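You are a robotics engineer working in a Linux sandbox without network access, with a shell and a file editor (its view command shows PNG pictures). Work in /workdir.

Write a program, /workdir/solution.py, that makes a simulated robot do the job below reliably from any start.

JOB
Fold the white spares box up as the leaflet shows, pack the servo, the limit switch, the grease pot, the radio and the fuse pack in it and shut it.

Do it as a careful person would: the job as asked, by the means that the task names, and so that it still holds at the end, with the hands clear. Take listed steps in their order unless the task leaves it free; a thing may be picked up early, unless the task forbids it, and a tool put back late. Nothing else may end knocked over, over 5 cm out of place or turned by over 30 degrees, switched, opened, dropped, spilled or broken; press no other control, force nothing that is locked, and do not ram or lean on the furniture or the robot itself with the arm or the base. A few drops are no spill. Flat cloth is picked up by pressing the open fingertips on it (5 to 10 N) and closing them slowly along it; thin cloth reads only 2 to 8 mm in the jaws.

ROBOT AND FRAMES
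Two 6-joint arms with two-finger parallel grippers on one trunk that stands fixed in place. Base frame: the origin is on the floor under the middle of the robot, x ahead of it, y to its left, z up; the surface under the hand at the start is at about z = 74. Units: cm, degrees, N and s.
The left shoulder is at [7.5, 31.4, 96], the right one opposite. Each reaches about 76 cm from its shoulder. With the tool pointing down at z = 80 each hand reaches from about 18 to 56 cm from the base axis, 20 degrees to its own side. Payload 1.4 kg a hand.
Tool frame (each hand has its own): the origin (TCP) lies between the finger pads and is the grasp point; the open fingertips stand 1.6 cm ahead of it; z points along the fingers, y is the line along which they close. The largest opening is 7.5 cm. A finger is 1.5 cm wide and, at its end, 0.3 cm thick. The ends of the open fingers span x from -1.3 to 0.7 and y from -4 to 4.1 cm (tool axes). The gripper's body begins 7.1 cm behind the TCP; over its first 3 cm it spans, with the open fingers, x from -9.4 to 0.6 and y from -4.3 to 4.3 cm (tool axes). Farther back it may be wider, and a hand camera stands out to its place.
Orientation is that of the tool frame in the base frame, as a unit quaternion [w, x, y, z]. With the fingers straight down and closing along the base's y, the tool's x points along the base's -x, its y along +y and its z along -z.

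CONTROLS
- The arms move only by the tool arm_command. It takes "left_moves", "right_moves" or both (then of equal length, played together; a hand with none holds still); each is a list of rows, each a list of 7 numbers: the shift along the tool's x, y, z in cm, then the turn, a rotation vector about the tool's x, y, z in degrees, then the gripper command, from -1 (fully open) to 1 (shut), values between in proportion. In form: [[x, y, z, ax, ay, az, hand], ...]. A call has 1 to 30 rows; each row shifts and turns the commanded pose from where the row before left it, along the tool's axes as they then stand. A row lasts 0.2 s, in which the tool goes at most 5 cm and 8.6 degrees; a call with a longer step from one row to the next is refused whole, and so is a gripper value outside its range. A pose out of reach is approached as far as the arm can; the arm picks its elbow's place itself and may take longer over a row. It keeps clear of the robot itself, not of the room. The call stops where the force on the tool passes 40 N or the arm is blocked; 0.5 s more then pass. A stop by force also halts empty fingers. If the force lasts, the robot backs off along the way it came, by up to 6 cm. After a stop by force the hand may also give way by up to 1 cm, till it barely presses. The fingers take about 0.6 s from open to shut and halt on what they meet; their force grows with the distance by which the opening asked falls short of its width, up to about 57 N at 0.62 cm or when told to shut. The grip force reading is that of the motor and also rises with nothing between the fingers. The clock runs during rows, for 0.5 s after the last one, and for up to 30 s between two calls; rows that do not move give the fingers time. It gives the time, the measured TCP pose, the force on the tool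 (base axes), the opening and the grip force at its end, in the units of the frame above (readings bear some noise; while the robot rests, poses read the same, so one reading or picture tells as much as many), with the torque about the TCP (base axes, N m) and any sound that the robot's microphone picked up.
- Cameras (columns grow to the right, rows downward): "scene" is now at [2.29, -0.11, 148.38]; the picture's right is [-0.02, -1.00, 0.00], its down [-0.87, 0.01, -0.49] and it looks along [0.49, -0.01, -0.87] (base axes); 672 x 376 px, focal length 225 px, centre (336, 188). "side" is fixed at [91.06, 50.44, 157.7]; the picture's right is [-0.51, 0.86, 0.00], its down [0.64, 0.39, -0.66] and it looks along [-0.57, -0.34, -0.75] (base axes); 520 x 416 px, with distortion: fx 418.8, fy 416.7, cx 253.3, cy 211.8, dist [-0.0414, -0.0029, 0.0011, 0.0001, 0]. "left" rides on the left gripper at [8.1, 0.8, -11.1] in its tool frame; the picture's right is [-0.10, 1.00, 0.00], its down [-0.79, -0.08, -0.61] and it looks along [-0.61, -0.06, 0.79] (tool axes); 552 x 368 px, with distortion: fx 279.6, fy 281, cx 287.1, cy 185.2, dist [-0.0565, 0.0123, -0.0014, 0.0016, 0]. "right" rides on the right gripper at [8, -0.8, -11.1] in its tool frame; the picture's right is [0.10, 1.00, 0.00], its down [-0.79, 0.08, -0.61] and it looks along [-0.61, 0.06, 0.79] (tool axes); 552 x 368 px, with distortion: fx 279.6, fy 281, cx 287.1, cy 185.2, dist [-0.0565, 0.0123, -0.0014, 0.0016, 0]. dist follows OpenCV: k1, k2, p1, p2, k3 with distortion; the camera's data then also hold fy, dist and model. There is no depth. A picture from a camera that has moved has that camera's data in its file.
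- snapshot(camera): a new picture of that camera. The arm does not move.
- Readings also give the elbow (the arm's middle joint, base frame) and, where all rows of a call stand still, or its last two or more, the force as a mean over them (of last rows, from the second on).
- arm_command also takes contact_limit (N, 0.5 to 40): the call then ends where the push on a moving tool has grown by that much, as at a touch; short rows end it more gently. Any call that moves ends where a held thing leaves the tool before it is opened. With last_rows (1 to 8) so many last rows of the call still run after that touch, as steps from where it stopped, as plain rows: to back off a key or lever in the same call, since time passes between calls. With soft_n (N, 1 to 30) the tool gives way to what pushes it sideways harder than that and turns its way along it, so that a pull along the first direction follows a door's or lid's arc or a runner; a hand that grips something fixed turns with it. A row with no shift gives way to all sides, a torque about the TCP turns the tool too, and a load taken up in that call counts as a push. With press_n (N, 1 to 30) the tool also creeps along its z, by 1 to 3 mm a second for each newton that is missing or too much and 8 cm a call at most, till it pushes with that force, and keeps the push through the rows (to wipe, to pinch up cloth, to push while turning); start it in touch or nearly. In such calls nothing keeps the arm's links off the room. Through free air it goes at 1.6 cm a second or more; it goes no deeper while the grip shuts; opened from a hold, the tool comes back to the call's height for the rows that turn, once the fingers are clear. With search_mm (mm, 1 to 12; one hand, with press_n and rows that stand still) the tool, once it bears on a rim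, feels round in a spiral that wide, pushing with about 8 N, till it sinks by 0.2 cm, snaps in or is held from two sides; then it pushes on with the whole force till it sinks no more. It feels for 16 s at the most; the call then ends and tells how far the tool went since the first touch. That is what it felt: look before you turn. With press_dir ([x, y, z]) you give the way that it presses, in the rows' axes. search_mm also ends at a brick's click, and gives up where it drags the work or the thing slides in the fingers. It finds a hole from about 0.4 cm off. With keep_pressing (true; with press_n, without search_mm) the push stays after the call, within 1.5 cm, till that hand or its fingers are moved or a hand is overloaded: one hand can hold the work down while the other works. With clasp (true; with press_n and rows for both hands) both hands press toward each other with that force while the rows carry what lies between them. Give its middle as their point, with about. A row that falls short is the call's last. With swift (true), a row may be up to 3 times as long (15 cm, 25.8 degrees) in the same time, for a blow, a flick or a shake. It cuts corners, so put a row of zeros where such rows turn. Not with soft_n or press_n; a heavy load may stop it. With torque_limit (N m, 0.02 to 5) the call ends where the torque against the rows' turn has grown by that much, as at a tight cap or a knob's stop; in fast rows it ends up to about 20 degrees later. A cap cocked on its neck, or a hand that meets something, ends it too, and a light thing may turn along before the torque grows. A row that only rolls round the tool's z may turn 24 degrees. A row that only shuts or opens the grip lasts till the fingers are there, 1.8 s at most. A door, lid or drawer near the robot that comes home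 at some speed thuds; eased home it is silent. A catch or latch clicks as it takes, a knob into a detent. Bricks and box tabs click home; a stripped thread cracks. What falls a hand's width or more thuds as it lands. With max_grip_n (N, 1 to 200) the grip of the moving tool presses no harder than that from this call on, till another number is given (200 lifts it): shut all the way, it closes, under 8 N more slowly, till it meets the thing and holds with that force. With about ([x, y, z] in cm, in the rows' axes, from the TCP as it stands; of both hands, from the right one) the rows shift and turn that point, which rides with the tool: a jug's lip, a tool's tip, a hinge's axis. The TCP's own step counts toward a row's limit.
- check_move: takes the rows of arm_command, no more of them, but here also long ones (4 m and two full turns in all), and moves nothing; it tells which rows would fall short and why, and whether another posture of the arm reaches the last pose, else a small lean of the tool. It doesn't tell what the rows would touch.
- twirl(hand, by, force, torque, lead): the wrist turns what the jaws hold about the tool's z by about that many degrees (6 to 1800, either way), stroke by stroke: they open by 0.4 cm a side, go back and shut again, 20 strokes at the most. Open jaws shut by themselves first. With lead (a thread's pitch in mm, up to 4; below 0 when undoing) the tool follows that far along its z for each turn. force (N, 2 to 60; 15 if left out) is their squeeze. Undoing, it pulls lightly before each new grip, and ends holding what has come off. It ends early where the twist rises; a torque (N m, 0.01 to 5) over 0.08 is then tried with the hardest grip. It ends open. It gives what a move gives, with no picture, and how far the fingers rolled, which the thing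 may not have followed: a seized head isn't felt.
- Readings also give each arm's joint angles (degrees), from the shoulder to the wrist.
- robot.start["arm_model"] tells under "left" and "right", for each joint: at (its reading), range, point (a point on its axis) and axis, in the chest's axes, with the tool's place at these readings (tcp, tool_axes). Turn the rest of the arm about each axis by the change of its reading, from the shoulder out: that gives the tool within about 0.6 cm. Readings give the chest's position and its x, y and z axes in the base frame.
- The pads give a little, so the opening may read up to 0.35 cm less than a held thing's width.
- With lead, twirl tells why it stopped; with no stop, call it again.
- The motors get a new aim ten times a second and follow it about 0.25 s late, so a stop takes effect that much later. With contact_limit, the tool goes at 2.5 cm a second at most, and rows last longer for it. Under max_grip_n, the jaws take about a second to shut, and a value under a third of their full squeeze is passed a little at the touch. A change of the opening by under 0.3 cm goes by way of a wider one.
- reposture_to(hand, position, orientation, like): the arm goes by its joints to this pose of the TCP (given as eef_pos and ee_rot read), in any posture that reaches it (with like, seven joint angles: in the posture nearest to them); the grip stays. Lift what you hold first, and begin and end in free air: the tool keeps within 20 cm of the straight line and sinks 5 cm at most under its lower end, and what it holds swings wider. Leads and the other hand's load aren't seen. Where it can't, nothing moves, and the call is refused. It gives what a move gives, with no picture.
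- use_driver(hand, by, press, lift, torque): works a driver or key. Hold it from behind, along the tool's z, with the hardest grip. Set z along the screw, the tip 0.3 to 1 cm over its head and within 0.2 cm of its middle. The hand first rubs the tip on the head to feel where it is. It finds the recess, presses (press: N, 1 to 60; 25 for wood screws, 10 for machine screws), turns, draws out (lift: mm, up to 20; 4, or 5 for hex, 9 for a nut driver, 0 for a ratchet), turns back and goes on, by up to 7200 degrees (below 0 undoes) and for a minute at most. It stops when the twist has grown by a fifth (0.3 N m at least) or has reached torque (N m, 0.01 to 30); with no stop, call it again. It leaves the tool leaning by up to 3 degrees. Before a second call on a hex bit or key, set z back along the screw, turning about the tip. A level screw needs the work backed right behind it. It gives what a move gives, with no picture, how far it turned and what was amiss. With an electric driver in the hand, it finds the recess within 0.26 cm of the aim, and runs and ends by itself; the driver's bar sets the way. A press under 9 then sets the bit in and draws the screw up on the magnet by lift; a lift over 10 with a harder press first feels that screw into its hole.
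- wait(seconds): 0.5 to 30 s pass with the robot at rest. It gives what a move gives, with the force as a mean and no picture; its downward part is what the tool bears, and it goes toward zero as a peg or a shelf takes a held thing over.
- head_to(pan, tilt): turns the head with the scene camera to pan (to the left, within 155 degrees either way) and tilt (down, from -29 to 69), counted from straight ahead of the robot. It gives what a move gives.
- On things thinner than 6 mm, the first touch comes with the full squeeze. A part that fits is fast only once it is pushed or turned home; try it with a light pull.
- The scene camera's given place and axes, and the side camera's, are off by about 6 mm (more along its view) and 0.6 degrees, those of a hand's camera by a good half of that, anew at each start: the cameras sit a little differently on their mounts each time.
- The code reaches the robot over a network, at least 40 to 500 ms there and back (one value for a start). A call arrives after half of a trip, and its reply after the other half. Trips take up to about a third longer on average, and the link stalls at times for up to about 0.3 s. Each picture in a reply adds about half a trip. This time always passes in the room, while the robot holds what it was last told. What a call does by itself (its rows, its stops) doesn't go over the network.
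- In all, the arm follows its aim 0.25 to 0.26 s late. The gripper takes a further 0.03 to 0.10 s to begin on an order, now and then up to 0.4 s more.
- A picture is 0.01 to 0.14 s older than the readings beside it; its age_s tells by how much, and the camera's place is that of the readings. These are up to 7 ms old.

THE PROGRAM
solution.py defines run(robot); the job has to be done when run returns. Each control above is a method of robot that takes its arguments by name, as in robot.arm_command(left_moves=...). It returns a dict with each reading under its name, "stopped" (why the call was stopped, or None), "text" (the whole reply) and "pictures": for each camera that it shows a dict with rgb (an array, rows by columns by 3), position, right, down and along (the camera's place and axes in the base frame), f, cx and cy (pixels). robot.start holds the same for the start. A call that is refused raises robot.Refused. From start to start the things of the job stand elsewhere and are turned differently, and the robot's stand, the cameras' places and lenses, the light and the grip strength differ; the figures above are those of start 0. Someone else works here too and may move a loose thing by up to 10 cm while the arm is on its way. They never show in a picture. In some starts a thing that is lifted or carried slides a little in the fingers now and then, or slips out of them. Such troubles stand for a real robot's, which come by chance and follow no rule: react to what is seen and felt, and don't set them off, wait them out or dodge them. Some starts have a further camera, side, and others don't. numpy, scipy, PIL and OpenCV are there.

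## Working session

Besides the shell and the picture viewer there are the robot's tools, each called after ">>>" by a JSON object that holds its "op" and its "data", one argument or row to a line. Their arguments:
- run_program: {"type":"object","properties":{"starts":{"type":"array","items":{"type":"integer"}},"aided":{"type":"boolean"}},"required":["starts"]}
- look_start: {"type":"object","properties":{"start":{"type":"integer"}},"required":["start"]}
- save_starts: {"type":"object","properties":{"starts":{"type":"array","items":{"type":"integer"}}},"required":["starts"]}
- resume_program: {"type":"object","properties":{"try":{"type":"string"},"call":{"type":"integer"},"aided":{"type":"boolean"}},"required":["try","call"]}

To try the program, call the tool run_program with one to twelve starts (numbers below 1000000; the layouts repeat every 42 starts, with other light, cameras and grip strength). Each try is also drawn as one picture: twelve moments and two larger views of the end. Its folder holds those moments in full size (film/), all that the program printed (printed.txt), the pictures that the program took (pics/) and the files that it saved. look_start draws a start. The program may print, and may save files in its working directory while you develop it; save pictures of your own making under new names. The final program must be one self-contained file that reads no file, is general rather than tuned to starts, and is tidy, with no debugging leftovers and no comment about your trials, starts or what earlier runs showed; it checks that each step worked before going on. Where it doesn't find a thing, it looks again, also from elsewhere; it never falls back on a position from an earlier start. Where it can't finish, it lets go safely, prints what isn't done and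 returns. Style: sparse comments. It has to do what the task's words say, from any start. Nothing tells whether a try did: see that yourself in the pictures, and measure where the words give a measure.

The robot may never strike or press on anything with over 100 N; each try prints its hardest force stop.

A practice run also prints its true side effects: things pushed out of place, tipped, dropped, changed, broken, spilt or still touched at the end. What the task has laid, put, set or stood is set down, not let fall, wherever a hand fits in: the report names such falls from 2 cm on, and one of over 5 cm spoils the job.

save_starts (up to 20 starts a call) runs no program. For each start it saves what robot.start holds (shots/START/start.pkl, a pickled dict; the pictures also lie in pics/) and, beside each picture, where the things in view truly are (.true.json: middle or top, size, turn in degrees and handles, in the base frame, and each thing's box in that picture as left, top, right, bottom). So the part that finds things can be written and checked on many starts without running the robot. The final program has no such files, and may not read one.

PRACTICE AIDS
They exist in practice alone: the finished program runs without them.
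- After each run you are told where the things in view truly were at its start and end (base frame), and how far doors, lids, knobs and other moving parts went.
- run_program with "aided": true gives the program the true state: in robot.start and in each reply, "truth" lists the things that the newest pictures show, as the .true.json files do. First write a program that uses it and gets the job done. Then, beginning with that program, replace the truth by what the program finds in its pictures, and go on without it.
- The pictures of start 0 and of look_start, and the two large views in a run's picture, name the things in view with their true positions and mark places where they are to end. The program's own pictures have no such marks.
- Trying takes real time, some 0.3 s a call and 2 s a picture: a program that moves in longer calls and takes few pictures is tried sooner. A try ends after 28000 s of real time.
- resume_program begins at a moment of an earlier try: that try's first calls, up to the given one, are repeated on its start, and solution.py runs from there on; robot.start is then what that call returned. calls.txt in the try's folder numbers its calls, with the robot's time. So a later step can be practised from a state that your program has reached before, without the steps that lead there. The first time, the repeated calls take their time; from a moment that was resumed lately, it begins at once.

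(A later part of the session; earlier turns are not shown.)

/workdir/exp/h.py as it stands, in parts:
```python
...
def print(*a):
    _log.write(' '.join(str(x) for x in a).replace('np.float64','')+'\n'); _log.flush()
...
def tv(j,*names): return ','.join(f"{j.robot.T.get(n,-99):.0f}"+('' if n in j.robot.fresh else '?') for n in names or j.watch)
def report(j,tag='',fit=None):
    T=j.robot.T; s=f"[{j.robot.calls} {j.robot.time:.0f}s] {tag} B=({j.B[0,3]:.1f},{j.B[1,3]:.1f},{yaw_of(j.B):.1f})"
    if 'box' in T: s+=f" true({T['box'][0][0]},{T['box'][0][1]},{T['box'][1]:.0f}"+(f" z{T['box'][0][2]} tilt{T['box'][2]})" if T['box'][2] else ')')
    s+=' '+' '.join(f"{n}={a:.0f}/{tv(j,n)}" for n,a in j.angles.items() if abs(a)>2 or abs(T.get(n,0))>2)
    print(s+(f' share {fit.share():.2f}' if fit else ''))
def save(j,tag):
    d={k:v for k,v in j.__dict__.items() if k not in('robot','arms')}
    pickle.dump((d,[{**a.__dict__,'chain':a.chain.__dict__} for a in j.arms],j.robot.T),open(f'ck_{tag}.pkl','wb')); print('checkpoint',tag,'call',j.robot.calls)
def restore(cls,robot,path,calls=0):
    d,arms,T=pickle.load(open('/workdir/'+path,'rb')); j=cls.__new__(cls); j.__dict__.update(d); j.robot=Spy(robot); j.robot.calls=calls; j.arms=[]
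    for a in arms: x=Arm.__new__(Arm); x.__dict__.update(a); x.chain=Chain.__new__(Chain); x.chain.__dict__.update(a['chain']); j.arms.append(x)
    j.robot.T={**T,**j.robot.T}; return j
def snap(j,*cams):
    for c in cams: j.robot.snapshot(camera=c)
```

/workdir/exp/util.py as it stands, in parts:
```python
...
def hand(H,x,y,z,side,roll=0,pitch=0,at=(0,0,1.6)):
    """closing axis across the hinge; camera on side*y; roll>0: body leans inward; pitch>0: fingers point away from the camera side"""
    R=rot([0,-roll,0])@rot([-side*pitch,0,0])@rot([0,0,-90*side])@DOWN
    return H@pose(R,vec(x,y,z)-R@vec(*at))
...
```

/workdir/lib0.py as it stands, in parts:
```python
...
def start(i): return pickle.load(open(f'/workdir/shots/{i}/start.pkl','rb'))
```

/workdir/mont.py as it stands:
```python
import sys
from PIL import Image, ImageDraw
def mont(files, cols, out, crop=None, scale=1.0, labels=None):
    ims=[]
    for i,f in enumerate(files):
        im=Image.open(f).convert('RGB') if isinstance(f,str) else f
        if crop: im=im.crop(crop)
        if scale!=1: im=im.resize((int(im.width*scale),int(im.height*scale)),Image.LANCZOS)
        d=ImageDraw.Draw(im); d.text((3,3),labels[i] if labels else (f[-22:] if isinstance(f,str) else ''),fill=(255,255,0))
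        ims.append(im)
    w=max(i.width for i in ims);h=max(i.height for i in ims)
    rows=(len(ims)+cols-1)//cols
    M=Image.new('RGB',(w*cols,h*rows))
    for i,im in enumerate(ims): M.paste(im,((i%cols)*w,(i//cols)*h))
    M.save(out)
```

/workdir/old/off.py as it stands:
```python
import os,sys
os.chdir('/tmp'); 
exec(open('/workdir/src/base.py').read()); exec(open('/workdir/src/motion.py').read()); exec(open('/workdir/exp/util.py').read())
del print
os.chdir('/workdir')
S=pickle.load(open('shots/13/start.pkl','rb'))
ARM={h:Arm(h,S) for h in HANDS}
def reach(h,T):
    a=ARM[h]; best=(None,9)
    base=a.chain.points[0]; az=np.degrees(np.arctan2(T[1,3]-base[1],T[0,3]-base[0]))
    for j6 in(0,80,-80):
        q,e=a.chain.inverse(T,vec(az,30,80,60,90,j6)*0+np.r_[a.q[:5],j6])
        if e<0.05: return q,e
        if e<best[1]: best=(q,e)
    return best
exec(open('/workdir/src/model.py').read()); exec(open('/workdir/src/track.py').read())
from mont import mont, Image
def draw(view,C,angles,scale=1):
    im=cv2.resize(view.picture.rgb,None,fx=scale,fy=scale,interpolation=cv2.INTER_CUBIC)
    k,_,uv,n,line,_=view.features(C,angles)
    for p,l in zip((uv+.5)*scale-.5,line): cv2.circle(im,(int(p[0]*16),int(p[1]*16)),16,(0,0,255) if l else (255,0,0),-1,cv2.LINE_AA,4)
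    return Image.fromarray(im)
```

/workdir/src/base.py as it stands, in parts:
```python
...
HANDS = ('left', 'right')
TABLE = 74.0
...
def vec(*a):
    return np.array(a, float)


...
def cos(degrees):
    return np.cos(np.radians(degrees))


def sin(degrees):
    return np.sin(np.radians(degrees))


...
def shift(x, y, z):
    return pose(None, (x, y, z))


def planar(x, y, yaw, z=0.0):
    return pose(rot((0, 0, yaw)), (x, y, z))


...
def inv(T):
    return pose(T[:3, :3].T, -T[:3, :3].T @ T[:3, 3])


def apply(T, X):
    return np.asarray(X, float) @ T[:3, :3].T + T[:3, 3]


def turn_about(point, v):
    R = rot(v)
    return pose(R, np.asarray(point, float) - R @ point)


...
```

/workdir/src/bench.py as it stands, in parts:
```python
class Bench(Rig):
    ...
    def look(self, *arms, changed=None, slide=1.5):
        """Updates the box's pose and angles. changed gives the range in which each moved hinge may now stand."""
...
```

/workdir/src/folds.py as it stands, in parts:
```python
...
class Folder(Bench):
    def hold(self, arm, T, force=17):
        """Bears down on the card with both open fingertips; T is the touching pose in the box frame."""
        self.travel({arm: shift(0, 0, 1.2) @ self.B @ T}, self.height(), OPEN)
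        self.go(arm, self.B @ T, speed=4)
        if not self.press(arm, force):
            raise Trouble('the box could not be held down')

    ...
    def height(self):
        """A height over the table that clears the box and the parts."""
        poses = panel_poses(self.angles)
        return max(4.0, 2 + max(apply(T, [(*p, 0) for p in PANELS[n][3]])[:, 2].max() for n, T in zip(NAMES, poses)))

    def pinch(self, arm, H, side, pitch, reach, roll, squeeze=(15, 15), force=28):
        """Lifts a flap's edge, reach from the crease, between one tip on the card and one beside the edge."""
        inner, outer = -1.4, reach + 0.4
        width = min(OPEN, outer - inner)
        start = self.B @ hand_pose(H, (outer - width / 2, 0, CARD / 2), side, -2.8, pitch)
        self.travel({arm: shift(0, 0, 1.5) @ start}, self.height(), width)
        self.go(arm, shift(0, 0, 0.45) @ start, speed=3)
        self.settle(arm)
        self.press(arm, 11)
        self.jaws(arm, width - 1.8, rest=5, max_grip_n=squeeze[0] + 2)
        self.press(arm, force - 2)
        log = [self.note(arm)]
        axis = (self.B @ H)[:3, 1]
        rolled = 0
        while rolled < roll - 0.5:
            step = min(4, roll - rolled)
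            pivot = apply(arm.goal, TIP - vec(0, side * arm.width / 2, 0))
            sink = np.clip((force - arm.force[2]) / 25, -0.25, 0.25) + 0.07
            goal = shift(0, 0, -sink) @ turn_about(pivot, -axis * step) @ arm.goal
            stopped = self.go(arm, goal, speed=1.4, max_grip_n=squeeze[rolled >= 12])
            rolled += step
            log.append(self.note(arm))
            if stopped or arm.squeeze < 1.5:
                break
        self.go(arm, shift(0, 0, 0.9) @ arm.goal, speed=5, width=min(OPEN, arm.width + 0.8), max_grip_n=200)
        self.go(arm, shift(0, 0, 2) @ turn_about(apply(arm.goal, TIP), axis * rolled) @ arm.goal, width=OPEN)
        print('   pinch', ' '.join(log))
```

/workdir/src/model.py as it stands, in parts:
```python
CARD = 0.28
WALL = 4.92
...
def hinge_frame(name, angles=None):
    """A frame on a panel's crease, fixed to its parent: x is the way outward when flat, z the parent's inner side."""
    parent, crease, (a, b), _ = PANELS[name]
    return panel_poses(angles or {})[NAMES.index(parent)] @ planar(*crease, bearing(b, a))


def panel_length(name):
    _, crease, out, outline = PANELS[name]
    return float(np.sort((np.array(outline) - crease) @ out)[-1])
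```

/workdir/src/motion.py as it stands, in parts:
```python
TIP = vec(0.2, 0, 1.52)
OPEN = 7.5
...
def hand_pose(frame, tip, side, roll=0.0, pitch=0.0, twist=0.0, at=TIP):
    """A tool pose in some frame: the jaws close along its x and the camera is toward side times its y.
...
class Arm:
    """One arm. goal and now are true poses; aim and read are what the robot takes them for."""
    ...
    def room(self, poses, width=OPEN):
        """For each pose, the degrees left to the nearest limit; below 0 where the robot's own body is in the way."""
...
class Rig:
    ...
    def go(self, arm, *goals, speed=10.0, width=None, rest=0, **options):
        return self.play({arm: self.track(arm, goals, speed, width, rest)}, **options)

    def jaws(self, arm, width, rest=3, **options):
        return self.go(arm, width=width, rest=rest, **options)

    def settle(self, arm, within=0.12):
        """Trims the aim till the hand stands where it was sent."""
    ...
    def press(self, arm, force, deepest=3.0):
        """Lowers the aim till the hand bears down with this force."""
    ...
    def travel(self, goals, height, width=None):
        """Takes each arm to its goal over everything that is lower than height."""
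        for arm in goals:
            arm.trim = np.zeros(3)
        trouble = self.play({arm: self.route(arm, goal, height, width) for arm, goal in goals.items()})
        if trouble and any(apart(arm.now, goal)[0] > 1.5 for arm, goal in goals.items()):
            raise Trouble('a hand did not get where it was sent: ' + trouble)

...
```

View /workdir/runs/019_start13/film.png

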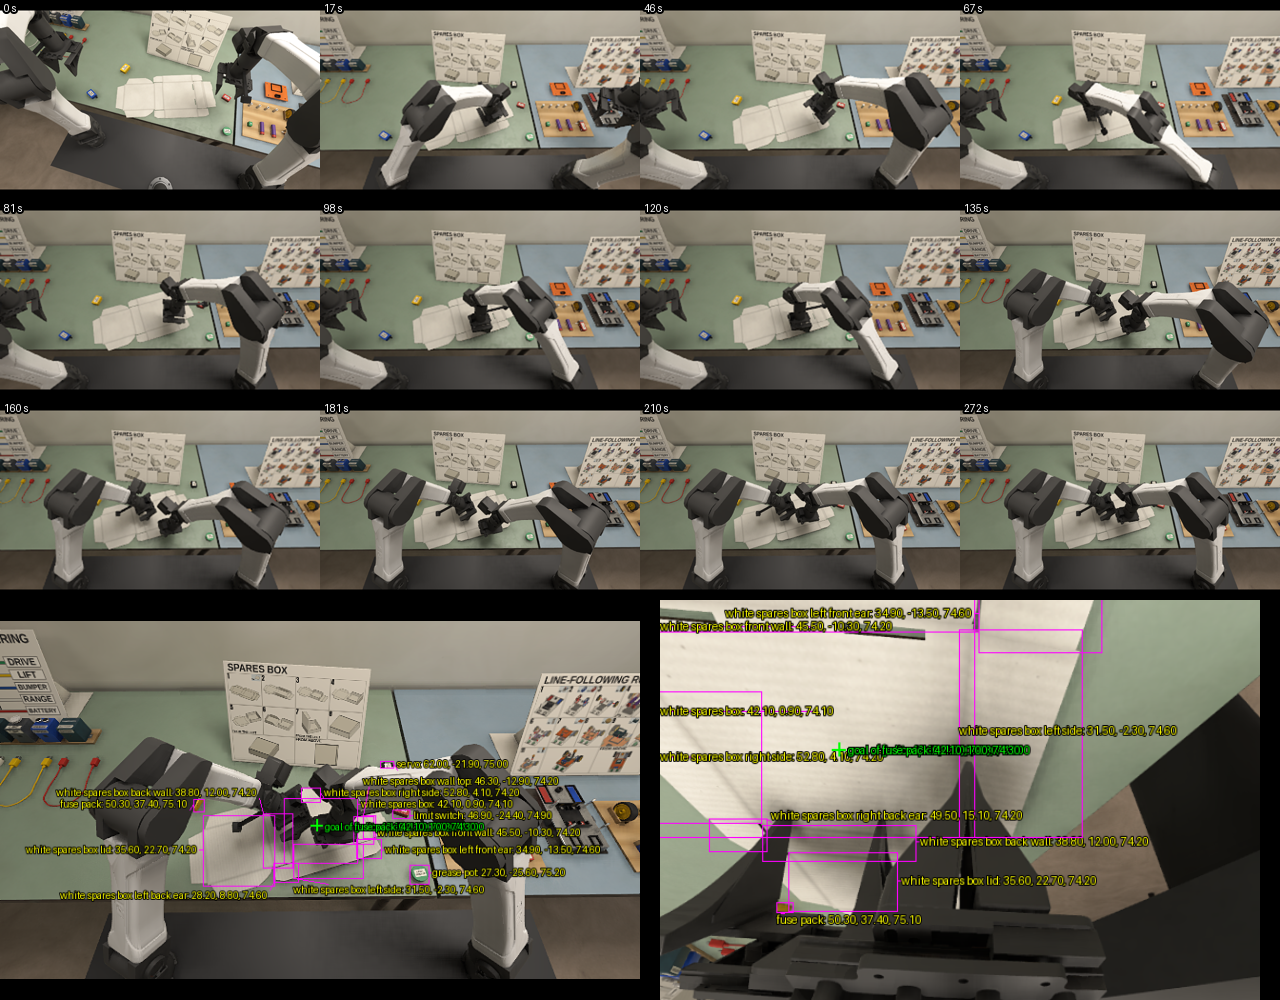

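```bash
cd /workdir && ls -la --time-style=full-iso runs/019_start13 | head -20; cat > exp/e11.py <<'E'
def lift(j,arm,name,y,side,pitch,roll,delta,marks,w=3.5,fz=8):
    Lp=panel_length(name); H=j.B@hinge_frame(name,j.angles)@shift(0,y,0); at=TIP+vec(0,side*w/2,0); t0=j.angles[name]
    P=lambda x,z,r=roll: hand_pose(H,(x,0,z),side,r,pitch,at=at)
    x0=Lp*cos(t0)+0.45
    j.travel({arm:P(x0,2.0)},j.height(),w); j.go(arm,P(x0,0.7),speed=3); j.settle(arm); j.press(arm,fz)
    z0=apply(inv(H)@arm.goal,at)[2]
    pos=lambda: '(%.2f,%.2f)'%tuple(apply(inv(H)@arm.now,at)[[0,2]])
    s=[pos()+' z0 %.2f'%z0]
    r=Lp-delta
    j.go(arm,P(r,z0),speed=3); s.append(pos()+tv(j))
    A=lambda t: P(r*cos(t)+0.14*sin(t),r*sin(t),np.interp(t,(30,90),(roll,0)))
    last=0
    for m in marks:
        j.go(arm,*[A(t) for t in np.linspace(last,m,int(abs(m-last)/10)+2)[1:]],speed=4); last=m
        s.append(f'{m}:'+pos()+tv(j))
        if j.robot.T[name]<m-25: break
    print(' '.join(s)); return A,last
def run(robot):
    j=restore(Folder,robot,'runs/019_start13/ck_survey.pkl',37); L,R=j.arms
    n='side-'; j.watch=(n,)
    j.hold(L,hand_pose(np.eye(4),(0,7,CARD),1,0,30))
    for k in range(3):
        A,last=lift(j,R,n,5,1,15,-4,1.0,(15,30,45,60,90))
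        if j.robot.T[n]>60: break
        j.go(R,shift(0,0,3)@R.goal)
        report(j,'failed',j.look(R,L,changed={n:(0,40)}))
    else: return
    for m,w in((90,0),(110,0),(110,10),(130,0),(145,0),(160,0)):
        j.go(R,*[A(t) for t in np.linspace(last,m,6)],speed=6);s=[tv(j)]
        if w: j.robot.wait(seconds=w);s.append(tv(j))
        last=m-65
        j.go(R,*[A(t) for t in np.linspace(m,last,6)],speed=7);s.append(tv(j))
        j.robot.wait(seconds=4);s.append(tv(j))
        report(j,f'{m} {w} {s}',j.look(R,L,changed={n:(20,130)}))
    for k in range(2): j.robot.wait(seconds=30);print(tv(j))
    snap(j,'side')
E
./b2 exp/e11.py
```

```text
total 1528
drwxr-xr-x  4 agent agent    4096 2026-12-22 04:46:29.782136208 +0000 .
drwxr-xr-x 19 agent agent    4096 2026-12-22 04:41:26.662123422 +0000 ..
-rw-r--r--  1 agent agent    2807 1970-01-01 00:00:00.000000000 +0000 calls.txt
-rw-r--r--  1 agent agent    7605 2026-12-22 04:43:33.665352012 +0000 ck_pinched.pkl
-rw-r--r--  1 agent agent    7564 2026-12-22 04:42:40.697242476 +0000 ck_survey.pkl
drwxr-xr-x  2 agent agent    4096 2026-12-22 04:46:29.766136207 +0000 film
-rw-r--r--  1 agent agent 1471073 1970-01-01 00:00:00.000000000 +0000 film.png
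-rw-r--r--  1 agent agent    1254 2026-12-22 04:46:07.666135275 +0000 log.txt
drwxr-xr-x  2 agent agent    4096 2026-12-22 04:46:09.085369967 +0000 pics
-rw-r--r--  1 agent agent       0 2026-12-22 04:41:27.228871317 +0000 printed.txt
-rw-r--r--  1 agent agent   47893 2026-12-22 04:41:26.665078524 +0000 solution.py
```

>>> {"op": "resume_program", "data": {
  "try": "runs/019_start13",
  "call": 37,
  "aided": true
}}

```text
start 13: the program ran to its end; ended at 125 s after 48 calls; force stops 0; side effects: spares is still touched; picture: runs/020_start13/film.png
truly, at the start (base frame, cm): white spares box middle [41.7, 1.5, 74.1], turned 18.0 degrees; servo middle [62.0, -21.9, 75.0], turned 0.0 degrees; white spares box inside top [41.7, 1.7, 74.3], turned 18.0 degrees; limit switch middle [46.9, -24.4, 74.9], turned -113.0 degrees; grease pot middle [27.3, -25.6, 75.2], turned -82.0 degrees; radio middle [28.4, 48.6, 75.0], turned -118.0 degrees; fuse pack middle [50.3, 37.4, 75.1], turned 163.0 degrees; white spares box left front ear middle [34.8, -13.0, 74.1], turned to -0.0 degrees (shut 90.0, open 0.0); white spares box wall top middle [46.1, -12.2, 74.1], turned to -0.0 degrees (shut 90.0, open 0.0); white spares box inner wall middle [47.0, -14.8, 74.1], turned to 0.0 degrees (shut 90.0, open 0.0); white spares box front wall middle [45.3, -9.5, 74.1], turned to -0.0 degrees (shut 90.0, open 0.0); white spares box left side middle [31.2, -1.8, 74.1], turned to 0.0 degrees (shut 90.0, open 0.0); line sensor middle [34.0, -36.5, 75.8], turned -90.0 degrees; long spacer middle [45.0, -36.4, 76.3], turned -90.0 degrees; white spares box lid flap middle [31.6, 33.3, 74.1], turned to 0.0 degrees (shut 90.0, open 0.0); white spares box right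 front ear middle [55.9, -6.3, 74.1], turned to -0.0 degrees (shut 90.0, open 0.0)
truly, at the end (base frame, cm): white spares box middle [42.0, 1.4, 74.1], turned 18.0 degrees; servo middle [62.0, -21.9, 75.0], turned 0.0 degrees; white spares box inside top [41.9, 1.5, 74.3], turned 18.0 degrees; limit switch middle [46.9, -24.4, 74.9], turned -113.0 degrees; grease pot middle [27.3, -25.6, 75.2], turned -82.0 degrees; radio middle [28.4, 48.6, 75.0], turned -118.0 degrees; fuse pack middle [50.3, 37.4, 75.1], turned 163.0 degrees; white spares box back wall middle [38.4, 12.4, 74.1], turned to 0.1 degrees (shut 90.0, open 0.0); white spares box left side middle [31.4, -2.0, 74.2], turned to 0.1 degrees (shut 90.0, open 0.0); white spares box left front ear middle [35.0, -13.2, 74.2], turned to 0.0 degrees (shut 90.0, open 0.0); white spares box left back ear middle [27.9, 9.0, 74.2], turned to 0.1 degrees (shut 90.0, open 0.0); white spares box right back ear middle [49.0, 15.8, 74.2], turned to 0.1 degrees (shut 90.0, open 0.0); white spares box right side middle [52.6, 4.8, 74.2], turned to 0.1 degrees (shut 90.0, open 0.0); white spares box front wall middle [45.5, -9.7, 74.2], turned to 0.0 degrees (shut 90.0, open 0.0); white spares box lid middle [35.0, 23.0, 74.2], turned to -0.1 degrees (shut 90.0, open 0.0); white spares box wall top middle [46.4, -12.4, 74.2], turned to -0.0 degrees (shut 90.0, open 0.0)
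truly, parts that move: white spares box left front ear turns from 90 (shut) to 0 (open) degrees: -0 at the start, -0 to -0 on the way, 0 at the end; white spares box wall top turns from 90 (shut) to 0 (open) degrees: -0 at the start, -0 to -0 on the way, -0 at the end; white spares box inner wall turns from 90 (shut) to 0 (open) degrees: 0 at the start, 0 to 0 on the way, 0 at the end; white spares box front wall turns from 90 (shut) to 0 (open) degrees: -0 at the start, -0 to -0 on the way, 0 at the end; white spares box left side turns from 90 (shut) to 0 (open) degrees: 0 at the start, 0 to 0.1 on the way, 0.1 at the end; white spares box lid flap turns from 90 (shut) to 0 (open) degrees: 0 at the start, 0 to 0 on the way, 0 at the end; white spares box right front ear turns from 90 (shut) to 0 (open) degrees: -0 at the start, -0 to -0 on the way, -0 at the end; white spares box lid turns from 90 (shut) to 0 (open) degrees: 0 at the start, -0.1 to 0 on the way, -0.1 at the end
```

```bash
cd /workdir; ./show
```

```text
/workdir/runs/020_start13
(5.35,-0.10) z0 -0.26 (5.18,-0.03)-0 15:(4.28,0.59)0 30:(3.48,1.59)0
[58 100s] failed B=(40.9,1.6,18.4) true(41.9,1.4,18)  share 0.82
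(5.51,-0.03) z0 -0.08 (5.33,0.04)-0 15:(4.31,0.60)0 30:(3.38,1.66)0
[71 112s] failed B=(41.0,1.5,18.4) true(41.9,1.4,18)  share 0.83
(5.33,-0.06) z0 -0.22 (5.19,0.01)-0 15:(4.10,0.60)0 30:(3.36,1.60)0
[85 124s] failed B=(41.0,1.5,18.4) true(42.0,1.4,18)  share 0.84
```

```bash
cd /workdir && sed -i 's/self.jaws(arm, width - 1.8, rest=5/self.jaws(arm, width - 2.2, rest=5/' src/folds.py && cat > exp/e12.py <<'E'
def lift(j,arm,name,y,side,pitch,roll,delta,marks,w=3.5,z=0.15):
    Lp=panel_length(name); H=j.B@hinge_frame(name,j.angles)@shift(0,y,0); t0=j.angles[name]
    at=lambda w:TIP+vec(0,side*w/2,0)
    P=lambda x,z,r=roll,w=w: hand_pose(H,(x,0,z),side,r,pitch,at=at(w))
    x0=Lp*cos(t0)+0.5; w0=w+2*(0.5+delta)
    j.travel({arm:P(x0,2.0,w=w0)},j.height(),w0); j.go(arm,P(x0,z+0.1,w=w0),speed=3); j.settle(arm,0.07)
    pos=lambda: '(%.2f,%.2f)'%tuple(apply(inv(H)@arm.now,at(arm.width))[[0,2]])
    s=[pos()]
    r=Lp-delta
    j.jaws(arm,w,rest=4); s.append(pos()+j.note(arm))
    A=lambda t: P(r*cos(t)+0.14*sin(t),r*sin(t),np.interp(t,(30,90),(roll,0)))
    last=5
    for m in marks:
        j.go(arm,*[A(t) for t in np.linspace(last,m,int(abs(m-last)/10)+2)[1:]],speed=4); last=m
        s.append(f'{m}:'+pos()+j.note(arm))
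        if j.robot.T[name]<m-25: break
    print(' '.join(s)); return A,last
def run(robot):
    j=restore(Folder,robot,'runs/019_start13/ck_survey.pkl',37); L,R=j.arms
    n='side-'; j.watch=(n,)
    j.hold(L,hand_pose(np.eye(4),(0,7,CARD),1,0,30))
    for k in range(3):
        j.pinch(R,hinge_frame(n)@shift(0,5,0),1,12,WALL*cos(j.angles[n]),24,(15,15))
        report(j,'pinch',j.look(R,changed={n:(0,50)}))
        A,last=lift(j,R,n,5,1,15,-4,1.2,(15,30,45,60,90))
        if j.robot.T[n]>60: break
        j.go(R,shift(0,0,3)@R.goal)
        report(j,'failed',j.look(R,changed={n:(0,40)}))
    else: return
    for m,w in((90,0),(110,0),(110,5),(130,0),(145,0),(160,0)):
        j.go(R,*[A(t) for t in np.linspace(last,m,6)],speed=6);s=[j.note(R)]
        if w: j.robot.wait(seconds=w);s.append(tv(j))
        last=m-65
        j.go(R,*[A(t) for t in np.linspace(m,last,6)],speed=7);s.append(tv(j))
        report(j,f'{m} {w} {s}',j.look(R,changed={n:(20,130)}))
    j.robot.wait(seconds=10);print(tv(j))
E
./b2 exp/e12.py
```

```text
(no output)
```

>>> {"op": "resume_program", "data": {
  "try": "runs/019_start13",
  "call": 37,
  "aided": true
}}

```text
start 13: the program ran to its end; ended at 184 s after 91 calls; force stops 0; side effects: spares is still touched; picture: runs/021_start13/film.png
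truly, at the start (base frame, cm): white spares box middle [41.7, 1.5, 74.1], turned 18.0 degrees; servo middle [62.0, -21.9, 75.0], turned 0.0 degrees; white spares box inside top [41.7, 1.7, 74.3], turned 18.0 degrees; limit switch middle [46.9, -24.4, 74.9], turned -113.0 degrees; grease pot middle [27.3, -25.6, 75.2], turned -82.0 degrees; radio middle [28.4, 48.6, 75.0], turned -118.0 degrees; fuse pack middle [50.3, 37.4, 75.1], turned 163.0 degrees; white spares box left front ear middle [34.8, -13.0, 74.1], turned to -0.0 degrees (shut 90.0, open 0.0); white spares box wall top middle [46.1, -12.2, 74.1], turned to -0.0 degrees (shut 90.0, open 0.0); white spares box inner wall middle [47.0, -14.8, 74.1], turned to 0.0 degrees (shut 90.0, open 0.0); white spares box front wall middle [45.3, -9.5, 74.1], turned to -0.0 degrees (shut 90.0, open 0.0); white spares box left side middle [31.2, -1.8, 74.1], turned to 0.0 degrees (shut 90.0, open 0.0); line sensor middle [34.0, -36.5, 75.8], turned -90.0 degrees; long spacer middle [45.0, -36.4, 76.3], turned -90.0 degrees; white spares box lid flap middle [31.6, 33.3, 74.1], turned to 0.0 degrees (shut 90.0, open 0.0); white spares box right front ear middle [55.9, -6.3, 74.1], turned to -0.0 degrees (shut 90.0, open 0.0)
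truly, at the end (base frame, cm): white spares box middle [42.7, 1.3, 74.1], turned 20.0 degrees; servo middle [62.0, -21.9, 75.0], turned 0.0 degrees; white spares box inside top [42.7, 1.4, 74.3], turned 20.0 degrees; limit switch middle [46.9, -24.4, 74.9], turned -113.0 degrees; grease pot middle [27.3, -25.6, 75.2], turned -82.0 degrees; radio middle [28.4, 48.6, 75.0], turned -118.0 degrees; fuse pack middle [50.3, 37.4, 75.1], turned 163.0 degrees; white spares box back wall middle [38.7, 12.2, 74.1], turned to 0.1 degrees (shut 90.0, open 0.0); white spares box left side middle [32.4, -2.6, 74.6], turned to 10.8 degrees (shut 90.0, open 0.0); white spares box left front ear middle [36.5, -13.6, 74.6], turned to 0.1 degrees (shut 90.0, open 0.0); white spares box left back ear middle [28.4, 8.3, 74.6], turned to 0.2 degrees (shut 90.0, open 0.0); white spares box right back ear middle [49.1, 16.0, 74.2], turned to 0.1 degrees (shut 90.0, open 0.0); white spares box right side middle [53.2, 5.2, 74.2], turned to 0.1 degrees (shut 90.0, open 0.0); white spares box front wall middle [46.8, -9.6, 74.2], turned to 0.2 degrees (shut 90.0, open 0.0); white spares box lid middle [34.8, 22.6, 74.2], turned to -0.1 degrees (shut 90.0, open 0.0); white spares box wall top middle [47.8, -12.2, 74.2], turned to -0.0 degrees (shut 90.0, open 0.0)
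truly, parts that move: white spares box left front ear turns from 90 (shut) to 0 (open) degrees: -0 at the start, -0 to 0.1 on the way, 0.1 at the end; white spares box wall top turns from 90 (shut) to 0 (open) degrees: -0 at the start, -0 to -0 on the way, -0 at the end; white spares box inner wall turns from 90 (shut) to 0 (open) degrees: 0 at the start, 0 to 0 on the way, -0 at the end; white spares box front wall turns from 90 (shut) to 0 (open) degrees: -0 at the start, -0 to 0.2 on the way, 0.2 at the end; white spares box left side turns from 90 (shut) to 0 (open) degrees: 0 at the start, 0 to 29.8 on the way, 10.8 at the end; white spares box lid flap turns from 90 (shut) to 0 (open) degrees: 0 at the start, 0 to 0 on the way, 0 at the end; white spares box right front ear turns from 90 (shut) to 0 (open) degrees: -0 at the start, -0 to -0 on the way, -0 at the end; white spares box back wall turns from 90 (shut) to 0 (open) degrees: -0 at the start, -0 to 0.2 on the way, 0.1 at the end
```

```bash
cd /workdir; ./show
```

```text
/workdir/runs/021_start13
   pinch 1/6/4.65/27 4/6/4.65/28 8/6/4.65/27 12/6/4.65/24 0/0/4.52/25
[59 106s] pinch B=(41.0,1.6,18.3) true(42.0,1.4,18)  share 0.79
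(5.38,0.19) (3.99,0.34)0/0/3.49/-0 15:(3.49,0.78)0/0/3.49/-4 30:(3.16,1.76)0/0/3.49/-4
[69 116s] failed B=(41.4,1.5,19.3) true(42.3,1.3,19)  share 0.82
   pinch 0/13/4.99/26 4/13/4.98/26 8/12/4.94/26 13/11/4.92/26 17/11/4.92/26 21/9/4.90/25 4/0/4.55/24
[88 141s] pinch B=(41.3,1.5,19.1) true(42.3,1.2,18) side-=5/4 share 0.81
(5.32,0.18) (4.45,0.28)5/1/3.51/2 15:(4.37,0.49)5/1/3.51/-4 30:(3.29,1.52)5/0/3.51/-4 45:(2.39,2.49)5/0/3.51/-0
[98 151s] failed B=(41.6,1.5,20.2) true(42.5,1.3,20) side-=5/5 share 0.86
   pinch 6/10/4.75/27 10/9/4.74/26 14/9/4.71/24 17/8/4.72/25 22/8/4.67/26 26/8/4.68/26 30/7/4.67/25
[116 172s] pinch B=(41.6,1.5,19.9) true(42.5,1.2,19) side-=9/9 share 0.79
(5.24,0.19) (4.46,0.28)10/4/3.55/2 15:(4.38,0.53)12/0/3.49/-6 30:(3.92,1.52)11/0/3.48/-4 45:(2.40,2.59)11/0/3.48/-0
[128 184s] failed B=(41.8,1.4,21.1) true(42.7,1.3,20) side-=11/11 share 0.87
```

```bash
cd /workdir && cat off.py | head -40; cat > /tmp/scan.py <<'E'
import sys; sys.path.insert(0,'/workdir')
exec(open('/workdir/off.py').read())
exec(open('/workdir/src/motion.py').read())
S=start(13)
arms=[Arm(h,S) for h in HANDS]
rolls=np.arange(-60,71,5)
for (x,y,yaw) in ((41.7,1.5,18),(38,0,0),(46,0,0),(38,0,25),(46,0,25),(52,0,25)):
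  B=planar(x,y,yaw,74); print(x,y,yaw)
  for n in('side-','side+'):
    res=[]
    for a in arms:
      for side in(1,-1):
        for pitch in(-20,0,15,30,45):
          for yy in(-6,0,6):
            H=B@hinge_frame(n)
            T=np.array([hand_pose(H,(-2*sin(r),yy,2*cos(r)),side,r,pitch) for r in rolls])
            ok=a.room(T,3)>2
            i=list(rolls).index(0)
            if not ok[i]: continue
            hi=i
            while hi+1<len(ok) and ok[hi+1]: hi+=1
            lo=i
            while lo>0 and ok[lo-1]: lo-=1
            res.append((int(rolls[hi]),-abs(pitch),int(rolls[lo]),a.hand[0],side,pitch,yy))
    for p in(0,15,30,45):
      r=[q for q in res if -q[1]==p]
      if r: b=max(r); print('   ',n,'pitch',p,'roll',b[2],b[0],b[3:])
E
python3 /tmp/scan.py
```

```text
import os,sys,pickle,time,json,glob
for f in ('base','model','track','scene'): exec(open(f'/workdir/src/{f}.py').read())
np.set_printoptions(precision=2, suppress=True, linewidth=200)
from mont import mont, Image
from lib0 import truth, start
def chain(S,h): return Chain(S['arm_model'][h], pose(np.array(S['chest axes']).T, S['chest position']))
def draw(view,C,angles,scale=1):
    im=cv2.resize(view.picture.rgb,None,fx=scale,fy=scale,interpolation=cv2.INTER_CUBIC)
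    f=view.features(C,angles)
    for p,l in zip((f.uv+.5)*scale-.5,f.line): cv2.circle(im,(int(p[0]*16),int(p[1]*16)),14,(0,0,255) if l else (255,0,0),-1,cv2.LINE_AA,4)
    return Image.fromarray(im)
41.7 1.5 18
    side- pitch 0 roll -30 40 ('l', -1, 0, -6)
    side- pitch 15 roll -25 50 ('l', -1, 15, -6)
    side- pitch 30 roll -20 65 ('l', -1, 30, -6)
    side- pitch 45 roll -20 70 ('l', -1, 45, 6)
    side+ pitch 0 roll -5 70 ('l', 1, 0, 6)
    side+ pitch 15 roll -5 70 ('l', 1, 15, 0)
    side+ pitch 30 roll 0 70 ('r', -1, 30, -6)
    side+ pitch 45 roll 0 70 ('r', -1, 45, 0)
38 0 0
    side- pitch 0 roll -25 35 ('r', 1, 0, 6)
    side- pitch 15 roll -20 45 ('r', 1, 15, 6)
    side- pitch 30 roll -20 50 ('r', 1, 30, 6)
    side- pitch 45 roll -20 65 ('r', 1, 45, 0)
    side+ pitch 0 roll -5 65 ('r', -1, 0, -6)
    side+ pitch 15 roll -5 60 ('r', -1, 15, 0)
    side+ pitch 30 roll -5 65 ('r', -1, 30, 6)
    side+ pitch 45 roll -20 70 ('r', -1, 45, 6)
46 0 0
    side- pitch 0 roll -40 25 ('r', 1, 0, 6)
    side- pitch 15 roll -40 30 ('r', 1, 15, 6)
    side- pitch 30 roll -35 40 ('r', 1, 30, 6)
    side- pitch 45 roll -35 45 ('r', 1, 45, 6)
    side+ pitch 30 roll 0 70 ('r', -1, 30, -6)
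    side+ pitch 45 roll 0 70 ('r', -1, 45, 6)
38 0 25
    side- pitch 0 roll -15 50 ('l', -1, 0, -6)
    side- pitch 15 roll -10 65 ('l', -1, 15, -6)
    side- pitch 30 roll -10 70 ('l', -1, 30, -6)
    side- pitch 45 roll 0 70 ('l', -1, 45, -6)
    side+ pitch 0 roll 0 70 ('r', 1, 0, 0)
    side+ pitch 15 roll 0 70 ('r', 1, 15, -6)
    side+ pitch 30 roll 0 70 ('r', -1, 30, 6)
    side+ pitch 45 roll 0 70 ('r', -1, 45, -6)
46 0 25
    side- pitch 0 roll -40 30 ('l', -1, 0, -6)
    side- pitch 15 roll -40 50 ('l', -1, 15, -6)
    side- pitch 30 roll -35 65 ('l', -1, 30, -6)
    side- pitch 45 roll -20 70 ('l', -1, 45, -6)
    side+ pitch 15 roll -10 70 ('l', 1, 15, 6)
    side+ pitch 30 roll 0 70 ('l', 1, 30, -6)
    side+ pitch 45 roll -20 70 ('l', 1, 45, -6)
52 0 25
    side- pitch 0 roll -50 10 ('r', 1, 0, 0)
    side- pitch 15 roll -45 30 ('l', -1, 15, -6)
    side- pitch 30 roll -40 50 ('l', -1, 30, -6)
    side- pitch 45 roll -35 70 ('l', -1, 45, -6)
    side+ pitch 30 roll -5 70 ('l', 1, 30, 6)
    side+ pitch 45 roll -10 70 ('l', 1, 45, 0)
```

```bash
cd /workdir && python3 - <<'E'
s=open('src/folds.py').read()
a=s.index("    def pinch(")
s=s[:a]+'''    def pinch(self, arm, H, side, pitch, reach, roll, squeeze, force, step):
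        """Lifts a flap's edge, reach from the crease, between one tip on the card and one beside the edge."""
        inner, outer = -1.7, reach + 0.4
        width = min(OPEN, outer - inner)
        start = self.B @ hand_pose(H, (outer - width / 2, 0, CARD / 2), side, -2.5, pitch)
        self.travel({arm: shift(0, 0, 1.5) @ start}, self.height(), width)
        self.go(arm, shift(0, 0, 0.45) @ start, speed=3)
        self.settle(arm)
        self.press(arm, 9)
        self.jaws(arm, width - 1.3, rest=3, max_grip_n=20)
        self.press(arm, force - 2)
        self.jaws(arm, arm.width - 0.6, rest=2, max_grip_n=squeeze)
        log = [self.note(arm)]
        axis = (self.B @ H)[:3, 1]
        rolled = 0
        while rolled < roll - 0.5:
            turn = min(step, roll - rolled)
            pivot = apply(arm.goal, TIP - vec(0, side * arm.width / 2, 0))
            sink = np.clip((force - arm.force[2]) / 25, -0.25, 0.25) + 0.017 * turn
            goal = shift(0, 0, -sink) @ turn_about(pivot, -axis * turn) @ arm.goal
            stopped = self.go(arm, goal, speed=step / 2.5)
            rolled += turn
            log.append(self.note(arm))
            if stopped or arm.squeeze < 1.5:
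                break
        self.go(arm, shift(0, 0, 0.9) @ arm.goal, speed=5, width=min(OPEN, arm.width + 0.8), max_grip_n=200)
        up = shift(0, 0, 2.5) @ arm.goal
        self.go(arm, (up, OPEN), shift(0, 0, 3.5) @ start)
        print('   pinch', ' '.join(log))
'''
open('src/folds.py','w').write(s)
E
cat > exp/e13.py <<'E'
def grip(j,arm,name,y,side,pitch,roll=0):
    Lp=panel_length(name); H=j.B@hinge_frame(name,j.angles)@shift(0,y,0); t0=j.angles[name]
    P=lambda x,z: hand_pose(H,(x,0,z),side,roll,pitch)
    xo=Lp*cos(t0)+0.7; xi=-0.5; w=xo-xi; z0=0.55
    j.travel({arm:P((xo+xi)/2,2.0)},j.height(),w); j.go(arm,P((xo+xi)/2,z0),speed=3); j.settle(arm)
    pos=lambda: '(%.2f,%.2f)'%tuple(apply(inv(H)@arm.now,TIP)[[0,2]])
    h=Lp*sin(t0)+0.14-z0; s=[pos()+'h%.1f'%h]
    for t in np.linspace(t0+2,90,5):
        gap=h/np.tan(np.radians(t)); xe=Lp*cos(t); z=Lp*sin(t)+0.14-h
        j.go(arm,P(xe-gap/2,z),speed=3,width=max(gap-0.1,0) if t<89 else 0,rest=2,max_grip_n=200); s.append(f'{t:.0f}:'+pos()+j.note(arm))
    print(' '.join(s)); return H
def run(robot):
    j=restore(Folder,robot,'runs/019_start13/ck_survey.pkl',37); L,R=j.arms
    n='side-'; j.watch=(n,); Hn=hinge_frame(n)@shift(0,-5,0)
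    for k in range(3):
        j.pinch(L,Hn,-1,15,WALL,24,15,27,6)
        report(j,'pinch',j.look(L,changed={n:(0,30)}))
        if j.robot.T[n]>2: break
    for roll in (40,55,60):
        j.pinch(L,Hn,-1,30,WALL*cos(j.angles[n]),roll,9,20,10)
        report(j,'pinch',j.look(L,changed={n:(0,60)})); save(j,f'p{roll}')
        H=grip(j,L,n,-5,-1,30)
        if j.robot.T[n]>70: break
        j.jaws(L,OPEN); j.go(L,shift(0,0,3)@L.goal)
        report(j,'failed',j.look(L,changed={n:(0,60)}))
    else: return
    G=L.goal; c=apply(H,(0,0,0.14)); ax=H[:3,1]
    A=lambda t: turn_about(c,-ax*(t-90))@G
    j.jaws(L,OPEN); j.go(L,shift(0,0,2)@L.goal)
    report(j,'90',j.look(L,changed={n:(20,100)})); save(j,'gripped')
    for m,w in((110,0),(110,5),(130,0),(150,0)):
        H=grip(j,L,n,-5,-1,30) if j.angles[n]<75 else None
        if H is None:
            H=j.B@hinge_frame(n)@shift(0,-5,0); j.travel({L:hand_pose(H,(0,0,2.2),-1,0,30)},7,4); j.jaws(L,0,rest=5)
        G=L.goal; c=apply(H,(0,0,0.14)); ax=H[:3,1]
        j.go(L,*[A(t) for t in np.linspace(90,m,6)],speed=6);s=[j.note(L)]
        if w: j.robot.wait(seconds=w);s.append(tv(j))
        j.go(L,*[A(t) for t in np.linspace(m,90,6)],speed=7);s.append(tv(j))
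        j.jaws(L,OPEN); j.go(L,shift(0,0,2)@L.goal)
        report(j,f'{m} {w} {s}',j.look(L,changed={n:(20,130)}))
    j.robot.wait(seconds=10);print(tv(j))
E
./b2 exp/e13.py
```

```text
(no output)
```

>>> {"op": "resume_program", "data": {
  "try": "runs/019_start13",
  "call": 37,
  "aided": true
}}

```text
start 13: the program ran to its end; ended at 196 s after 97 calls; force stops 0; side effects: none; picture: runs/022_start13/film.png
truly, at the start (base frame, cm): white spares box middle [41.7, 1.5, 74.1], turned 18.0 degrees; servo middle [62.0, -21.9, 75.0], turned 0.0 degrees; white spares box inside top [41.7, 1.7, 74.3], turned 18.0 degrees; limit switch middle [46.9, -24.4, 74.9], turned -113.0 degrees; grease pot middle [27.3, -25.6, 75.2], turned -82.0 degrees; radio middle [28.4, 48.6, 75.0], turned -118.0 degrees; fuse pack middle [50.3, 37.4, 75.1], turned 163.0 degrees; white spares box left front ear middle [34.8, -13.0, 74.1], turned to -0.0 degrees (shut 90.0, open 0.0); white spares box wall top middle [46.1, -12.2, 74.1], turned to -0.0 degrees (shut 90.0, open 0.0); white spares box inner wall middle [47.0, -14.8, 74.1], turned to 0.0 degrees (shut 90.0, open 0.0); white spares box front wall middle [45.3, -9.5, 74.1], turned to -0.0 degrees (shut 90.0, open 0.0); white spares box left side middle [31.2, -1.8, 74.1], turned to 0.0 degrees (shut 90.0, open 0.0); line sensor middle [34.0, -36.5, 75.8], turned -90.0 degrees; long spacer middle [45.0, -36.4, 76.3], turned -90.0 degrees; white spares box lid flap middle [31.6, 33.3, 74.1], turned to 0.0 degrees (shut 90.0, open 0.0); white spares box right front ear middle [55.9, -6.3, 74.1], turned to -0.0 degrees (shut 90.0, open 0.0)
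truly, at the end (base frame, cm): white spares box middle [50.0, 1.1, 74.2], turned 19.0 degrees; servo middle [62.0, -21.9, 75.0], turned 0.0 degrees; white spares box inside top [49.9, 1.2, 74.3], turned 19.0 degrees; limit switch middle [46.9, -24.4, 74.9], turned -113.0 degrees; grease pot middle [27.3, -25.6, 75.2], turned -82.0 degrees; radio middle [28.4, 48.6, 75.0], turned -118.0 degrees; fuse pack middle [50.3, 37.4, 75.1], turned 163.0 degrees; white spares box left side middle [39.7, -2.5, 75.3], turned to 26.9 degrees (shut 90.0, open 0.0); white spares box left back ear middle [35.9, 8.4, 75.3], turned to -0.0 degrees (shut 90.0, open 0.0); white spares box back wall middle [46.1, 12.0, 74.2], turned to 0.0 degrees (shut 90.0, open 0.0); white spares box left front ear middle [43.6, -13.6, 75.3], turned to -0.0 degrees (shut 90.0, open 0.0); white spares box left lid wing middle [32.8, 19.5, 74.2], turned to 0.1 degrees (shut 90.0, open 0.0); white spares box lid middle [42.5, 22.5, 74.2], turned to -0.0 degrees (shut 90.0, open 0.0); white spares box front wall middle [53.8, -9.9, 74.2], turned to 0.1 degrees (shut 90.0, open 0.0); battery cell middle [33.5, -48.0, 75.7], turned -90.0 degrees; battery cell middle [33.5, -42.5, 75.7], turned -90.0 degrees
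truly, parts that move: white spares box left front ear turns from 90 (shut) to 0 (open) degrees: -0 at the start, -0 to 0.2 on the way, -0 at the end; white spares box wall top turns from 90 (shut) to 0 (open) degrees: -0 at the start, -0.1 to -0 on the way, -0.1 at the end; white spares box inner wall turns from 90 (shut) to 0 (open) degrees: 0 at the start, 0 to 0 on the way, 0 at the end; white spares box front wall turns from 90 (shut) to 0 (open) degrees: -0 at the start, -0 to 0.5 on the way, 0.1 at the end; white spares box left side turns from 90 (shut) to 0 (open) degrees: 0 at the start, 0 to 55.3 on the way, 26.9 at the end; white spares box lid flap turns from 90 (shut) to 0 (open) degrees: 0 at the start, 0 to 0 on the way, 0 at the end; white spares box right front ear turns from 90 (shut) to 0 (open) degrees: -0 at the start, -0 to -0 on the way, -0 at the end; white spares box left back ear turns from 90 (shut) to 0 (open) degrees: 0 at the start, 0 to 0.1 on the way, -0 at the end
```

```bash
cd /workdir; ./show
```

```text
/workdir/runs/022_start13
   pinch 0/13/5.74/26 6/11/5.73/27 14/9/5.70/26 22/13/5.64/28 6/0/5.32/25
[55 100s] pinch B=(40.9,1.6,18.5) true(41.8,1.5,18) side-=5/6 share 0.80
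   pinch 6/7/5.56/23 13/1/5.34/4
[68 115s] pinch B=(42.3,1.5,20.1) true(43.2,1.3,19) side-=7/8 share 0.85
checkpoint p40 call 68
(2.52,0.54)h0.2 9:(4.16,0.84)4/0/1.00/-3 29:(4.11,2.35)5/0/0.18/-5 49:(2.98,3.82)5/41/0.02/-4 70:(1.50,4.60)5/41/0.02/-4 90:(-0.22,5.11)5/41/0.02/1
[82 132s] failed B=(43.3,1.1,19.5) true(44.2,1.0,19) side-=4/5 share 0.83
   pinch 5/5/5.36/18 13/2/5.28/11 7/0/5.20/20
[95 147s] pinch B=(44.8,0.9,20.7) true(45.7,0.8,20) side-=7/7 share 0.84
checkpoint p55 call 95
(2.49,0.55)h0.2 9:(4.28,0.62)3/0/0.98/-1 29:(4.01,2.23)5/0/0.18/-5 49:(3.05,3.44)5/41/0.00/-5 70:(1.61,4.30)5/41/0.00/-4 90:(-0.21,4.96)5/41/0.00/1
[107 162s] failed B=(45.3,1.1,20.7) true(46.2,1.0,20) side-=4/5 share 0.84
   pinch 6/5/5.47/16 15/7/5.37/14 28/4/5.33/22 36/2/5.27/20 13/0/5.02/16
[122 180s] pinch B=(46.2,0.8,21.8) true(47.1,0.5,21) side-=12/13 share 0.79
checkpoint p60 call 122
(2.54,0.48)h0.6 14:(2.72,0.96)18/9/2.53/2 33:(2.51,2.40)36/23/1.13/0 52:(1.95,3.51)49/29/0.74/-3 71:(0.99,4.14)52/25/0.65/-3 90:(-0.17,4.63)55/23/0.62/2
[134 196s] failed B=(49.2,1.3,19.8) true(50.0,1.1,19) side-=25/27 share 0.78
```

```bash
cd /workdir && python3 - <<'E'
s=open('src/folds.py').read()
a=s.index("    def pinch(")
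s=s[:a]+'''    def pinch(self, arm, H, side, pitch, reach, rolls, force=26):
        """Prises up a flap's edge, reach from the crease: one tip bears on the card, the other rolls the edge up."""
        inner, outer = -1.7, reach + 0.4
        width = min(OPEN, outer - inner)
        H = self.B @ H
        start = hand_pose(H, (outer - width / 2, 0, CARD / 2), side, -2.5, pitch)
        self.travel({arm: shift(0, 0, 1.5) @ start}, self.height(), width)
        self.go(arm, shift(0, 0, 0.45) @ start, speed=3)
        self.settle(arm)
        self.press(arm, 9)
        self.jaws(arm, width - 1.3, rest=3, max_grip_n=20)
        self.press(arm, force)
        level, width = arm.goal, arm.width
        pivot = apply(level, TIP - vec(0, side * width / 2, 0))
        pivot[2] = TABLE + CARD

        def rolled(roll, wider):
            return shift(0, 0, -0.015 * roll) @ turn_about(pivot, -H[:3, 1] * roll) @ level @ shift(0, side * wider / 2, 0)

        log = []
        for roll, squeeze in zip(rolls, (14, 10, 10)):
            self.go(arm, rolled(0, -0.3), width=width - 1.1, rest=2, max_grip_n=squeeze)
            log.append('|' + self.note(arm))
            for part in (0.5, 0.8, 1):
                self.go(arm, rolled(roll * part, -0.3 - 0.008 * roll * part), speed=2.5)
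                log.append(self.note(arm))
            self.go(arm, (rolled(roll, 0.4), width + 0.4), (rolled(0, 0.4), width + 0.4), speed=7, rest=1)
            log.append(self.note(arm))
        self.go(arm, shift(0, 0, 2.5 + apply(inv(H) @ arm.now, TIP)[2] - apply(inv(H) @ arm.goal, TIP)[2]) @ arm.goal, max_grip_n=200)
        print('   pinch', ' '.join(log))
'''
open('src/folds.py','w').write(s)
s=open('exp/e13.py').read()
a=s.index("    for k in range(3):"); b=s.index("    G=L.goal")
s=s[:a]+'''    j.pinch(L,Hn,-1,20,WALL,(23,38))
    report(j,'pinch',j.look(L,changed={n:(0,40)})); save(j,'pinched')
    for k in range(3):
        H=grip(j,L,n,-5,-1,30)
        if j.robot.T[n]>75: break
        j.jaws(L,3); j.go(L,shift(0,0,2)@L.goal)
        report(j,'partly',j.look(L,changed={n:(0,60)},slide=2.5))
    else: return
'''+s[b:]
s=s.replace("z0=0.55","z0=0.45").replace("j.jaws(L,OPEN); j.go(L,shift(0,0,2)@L.goal)","j.jaws(L,OPEN); j.go(L,shift(0,0,4)@L.goal)")
open('exp/e13.py','w').write(s)
E
./b2 exp/e13.py
```

```text
(no output)
```

>>> {"op": "resume_program", "data": {
  "try": "runs/019_start13",
  "call": 37,
  "aided": true
}}

```text
start 13: the program ran to its end; ended at 214 s after 91 calls; force stops 0; side effects: none; picture: runs/023_start13/film.png
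truly, at the start (base frame, cm): white spares box middle [41.7, 1.5, 74.1], turned 18.0 degrees; servo middle [62.0, -21.9, 75.0], turned 0.0 degrees; white spares box inside top [41.7, 1.7, 74.3], turned 18.0 degrees; limit switch middle [46.9, -24.4, 74.9], turned -113.0 degrees; grease pot middle [27.3, -25.6, 75.2], turned -82.0 degrees; radio middle [28.4, 48.6, 75.0], turned -118.0 degrees; fuse pack middle [50.3, 37.4, 75.1], turned 163.0 degrees; white spares box left front ear middle [34.8, -13.0, 74.1], turned to -0.0 degrees (shut 90.0, open 0.0); white spares box wall top middle [46.1, -12.2, 74.1], turned to -0.0 degrees (shut 90.0, open 0.0); white spares box inner wall middle [47.0, -14.8, 74.1], turned to 0.0 degrees (shut 90.0, open 0.0); white spares box front wall middle [45.3, -9.5, 74.1], turned to -0.0 degrees (shut 90.0, open 0.0); white spares box left side middle [31.2, -1.8, 74.1], turned to 0.0 degrees (shut 90.0, open 0.0); line sensor middle [34.0, -36.5, 75.8], turned -90.0 degrees; long spacer middle [45.0, -36.4, 76.3], turned -90.0 degrees; white spares box lid flap middle [31.6, 33.3, 74.1], turned to 0.0 degrees (shut 90.0, open 0.0); white spares box right front ear middle [55.9, -6.3, 74.1], turned to -0.0 degrees (shut 90.0, open 0.0)
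truly, at the end (base frame, cm): white spares box middle [44.2, 0.4, 74.1], turned 16.0 degrees; servo middle [62.0, -21.9, 75.0], turned 0.0 degrees; white spares box inside top [44.2, 0.5, 74.3], turned 16.0 degrees; limit switch middle [46.9, -24.4, 74.9], turned -113.0 degrees; grease pot middle [27.3, -25.6, 75.2], turned -82.0 degrees; radio middle [28.4, 48.6, 75.0], turned -118.0 degrees; fuse pack middle [50.3, 37.4, 75.1], turned 163.0 degrees; white spares box left side middle [35.3, -2.1, 76.6], turned to 76.7 degrees (shut 90.0, open 0.0); white spares box left back ear middle [31.9, 8.9, 76.4], turned to -8.3 degrees (shut 90.0, open 0.0); white spares box back wall middle [41.1, 11.6, 74.2], turned to 0.0 degrees (shut 90.0, open 0.0); white spares box left front ear middle [38.1, -13.5, 76.4], turned to -8.3 degrees (shut 90.0, open 0.0); white spares box left lid wing middle [28.3, 19.8, 74.2], turned to 0.1 degrees (shut 90.0, open 0.0); white spares box lid middle [38.1, 22.3, 74.2], turned to -0.0 degrees (shut 90.0, open 0.0); white spares box front wall middle [47.4, -10.8, 74.2], turned to 0.3 degrees (shut 90.0, open 0.0); white spares box right side middle [54.9, 3.4, 74.2], turned to 1.2 degrees (shut 90.0, open 0.0); white spares box right back ear middle [51.8, 14.5, 74.2], turned to 0.4 degrees (shut 90.0, open 0.0)
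truly, parts that move: white spares box left front ear turns from 90 (shut) to 0 (open) degrees: -0 at the start, -16 to -0 on the way, -8.3 at the end; white spares box wall top turns from 90 (shut) to 0 (open) degrees: -0 at the start, -0 to -0 on the way, -0 at the end; white spares box inner wall turns from 90 (shut) to 0 (open) degrees: 0 at the start, 0 to 0 on the way, 0 at the end; white spares box front wall turns from 90 (shut) to 0 (open) degrees: -0 at the start, -0.1 to 0.5 on the way, 0.3 at the end; white spares box left side turns from 90 (shut) to 0 (open) degrees: 0 at the start, 0 to 143.6 on the way, 76.7 at the end; white spares box lid flap turns from 90 (shut) to 0 (open) degrees: 0 at the start, 0 to 0 on the way, 0 at the end; white spares box right front ear turns from 90 (shut) to 0 (open) degrees: -0 at the start, -0 to -0 on the way, -0 at the end; white spares box left back ear turns from 90 (shut) to 0 (open) degrees: 0 at the start, -15.9 to 0.1 on the way, -8.3 at the end
```

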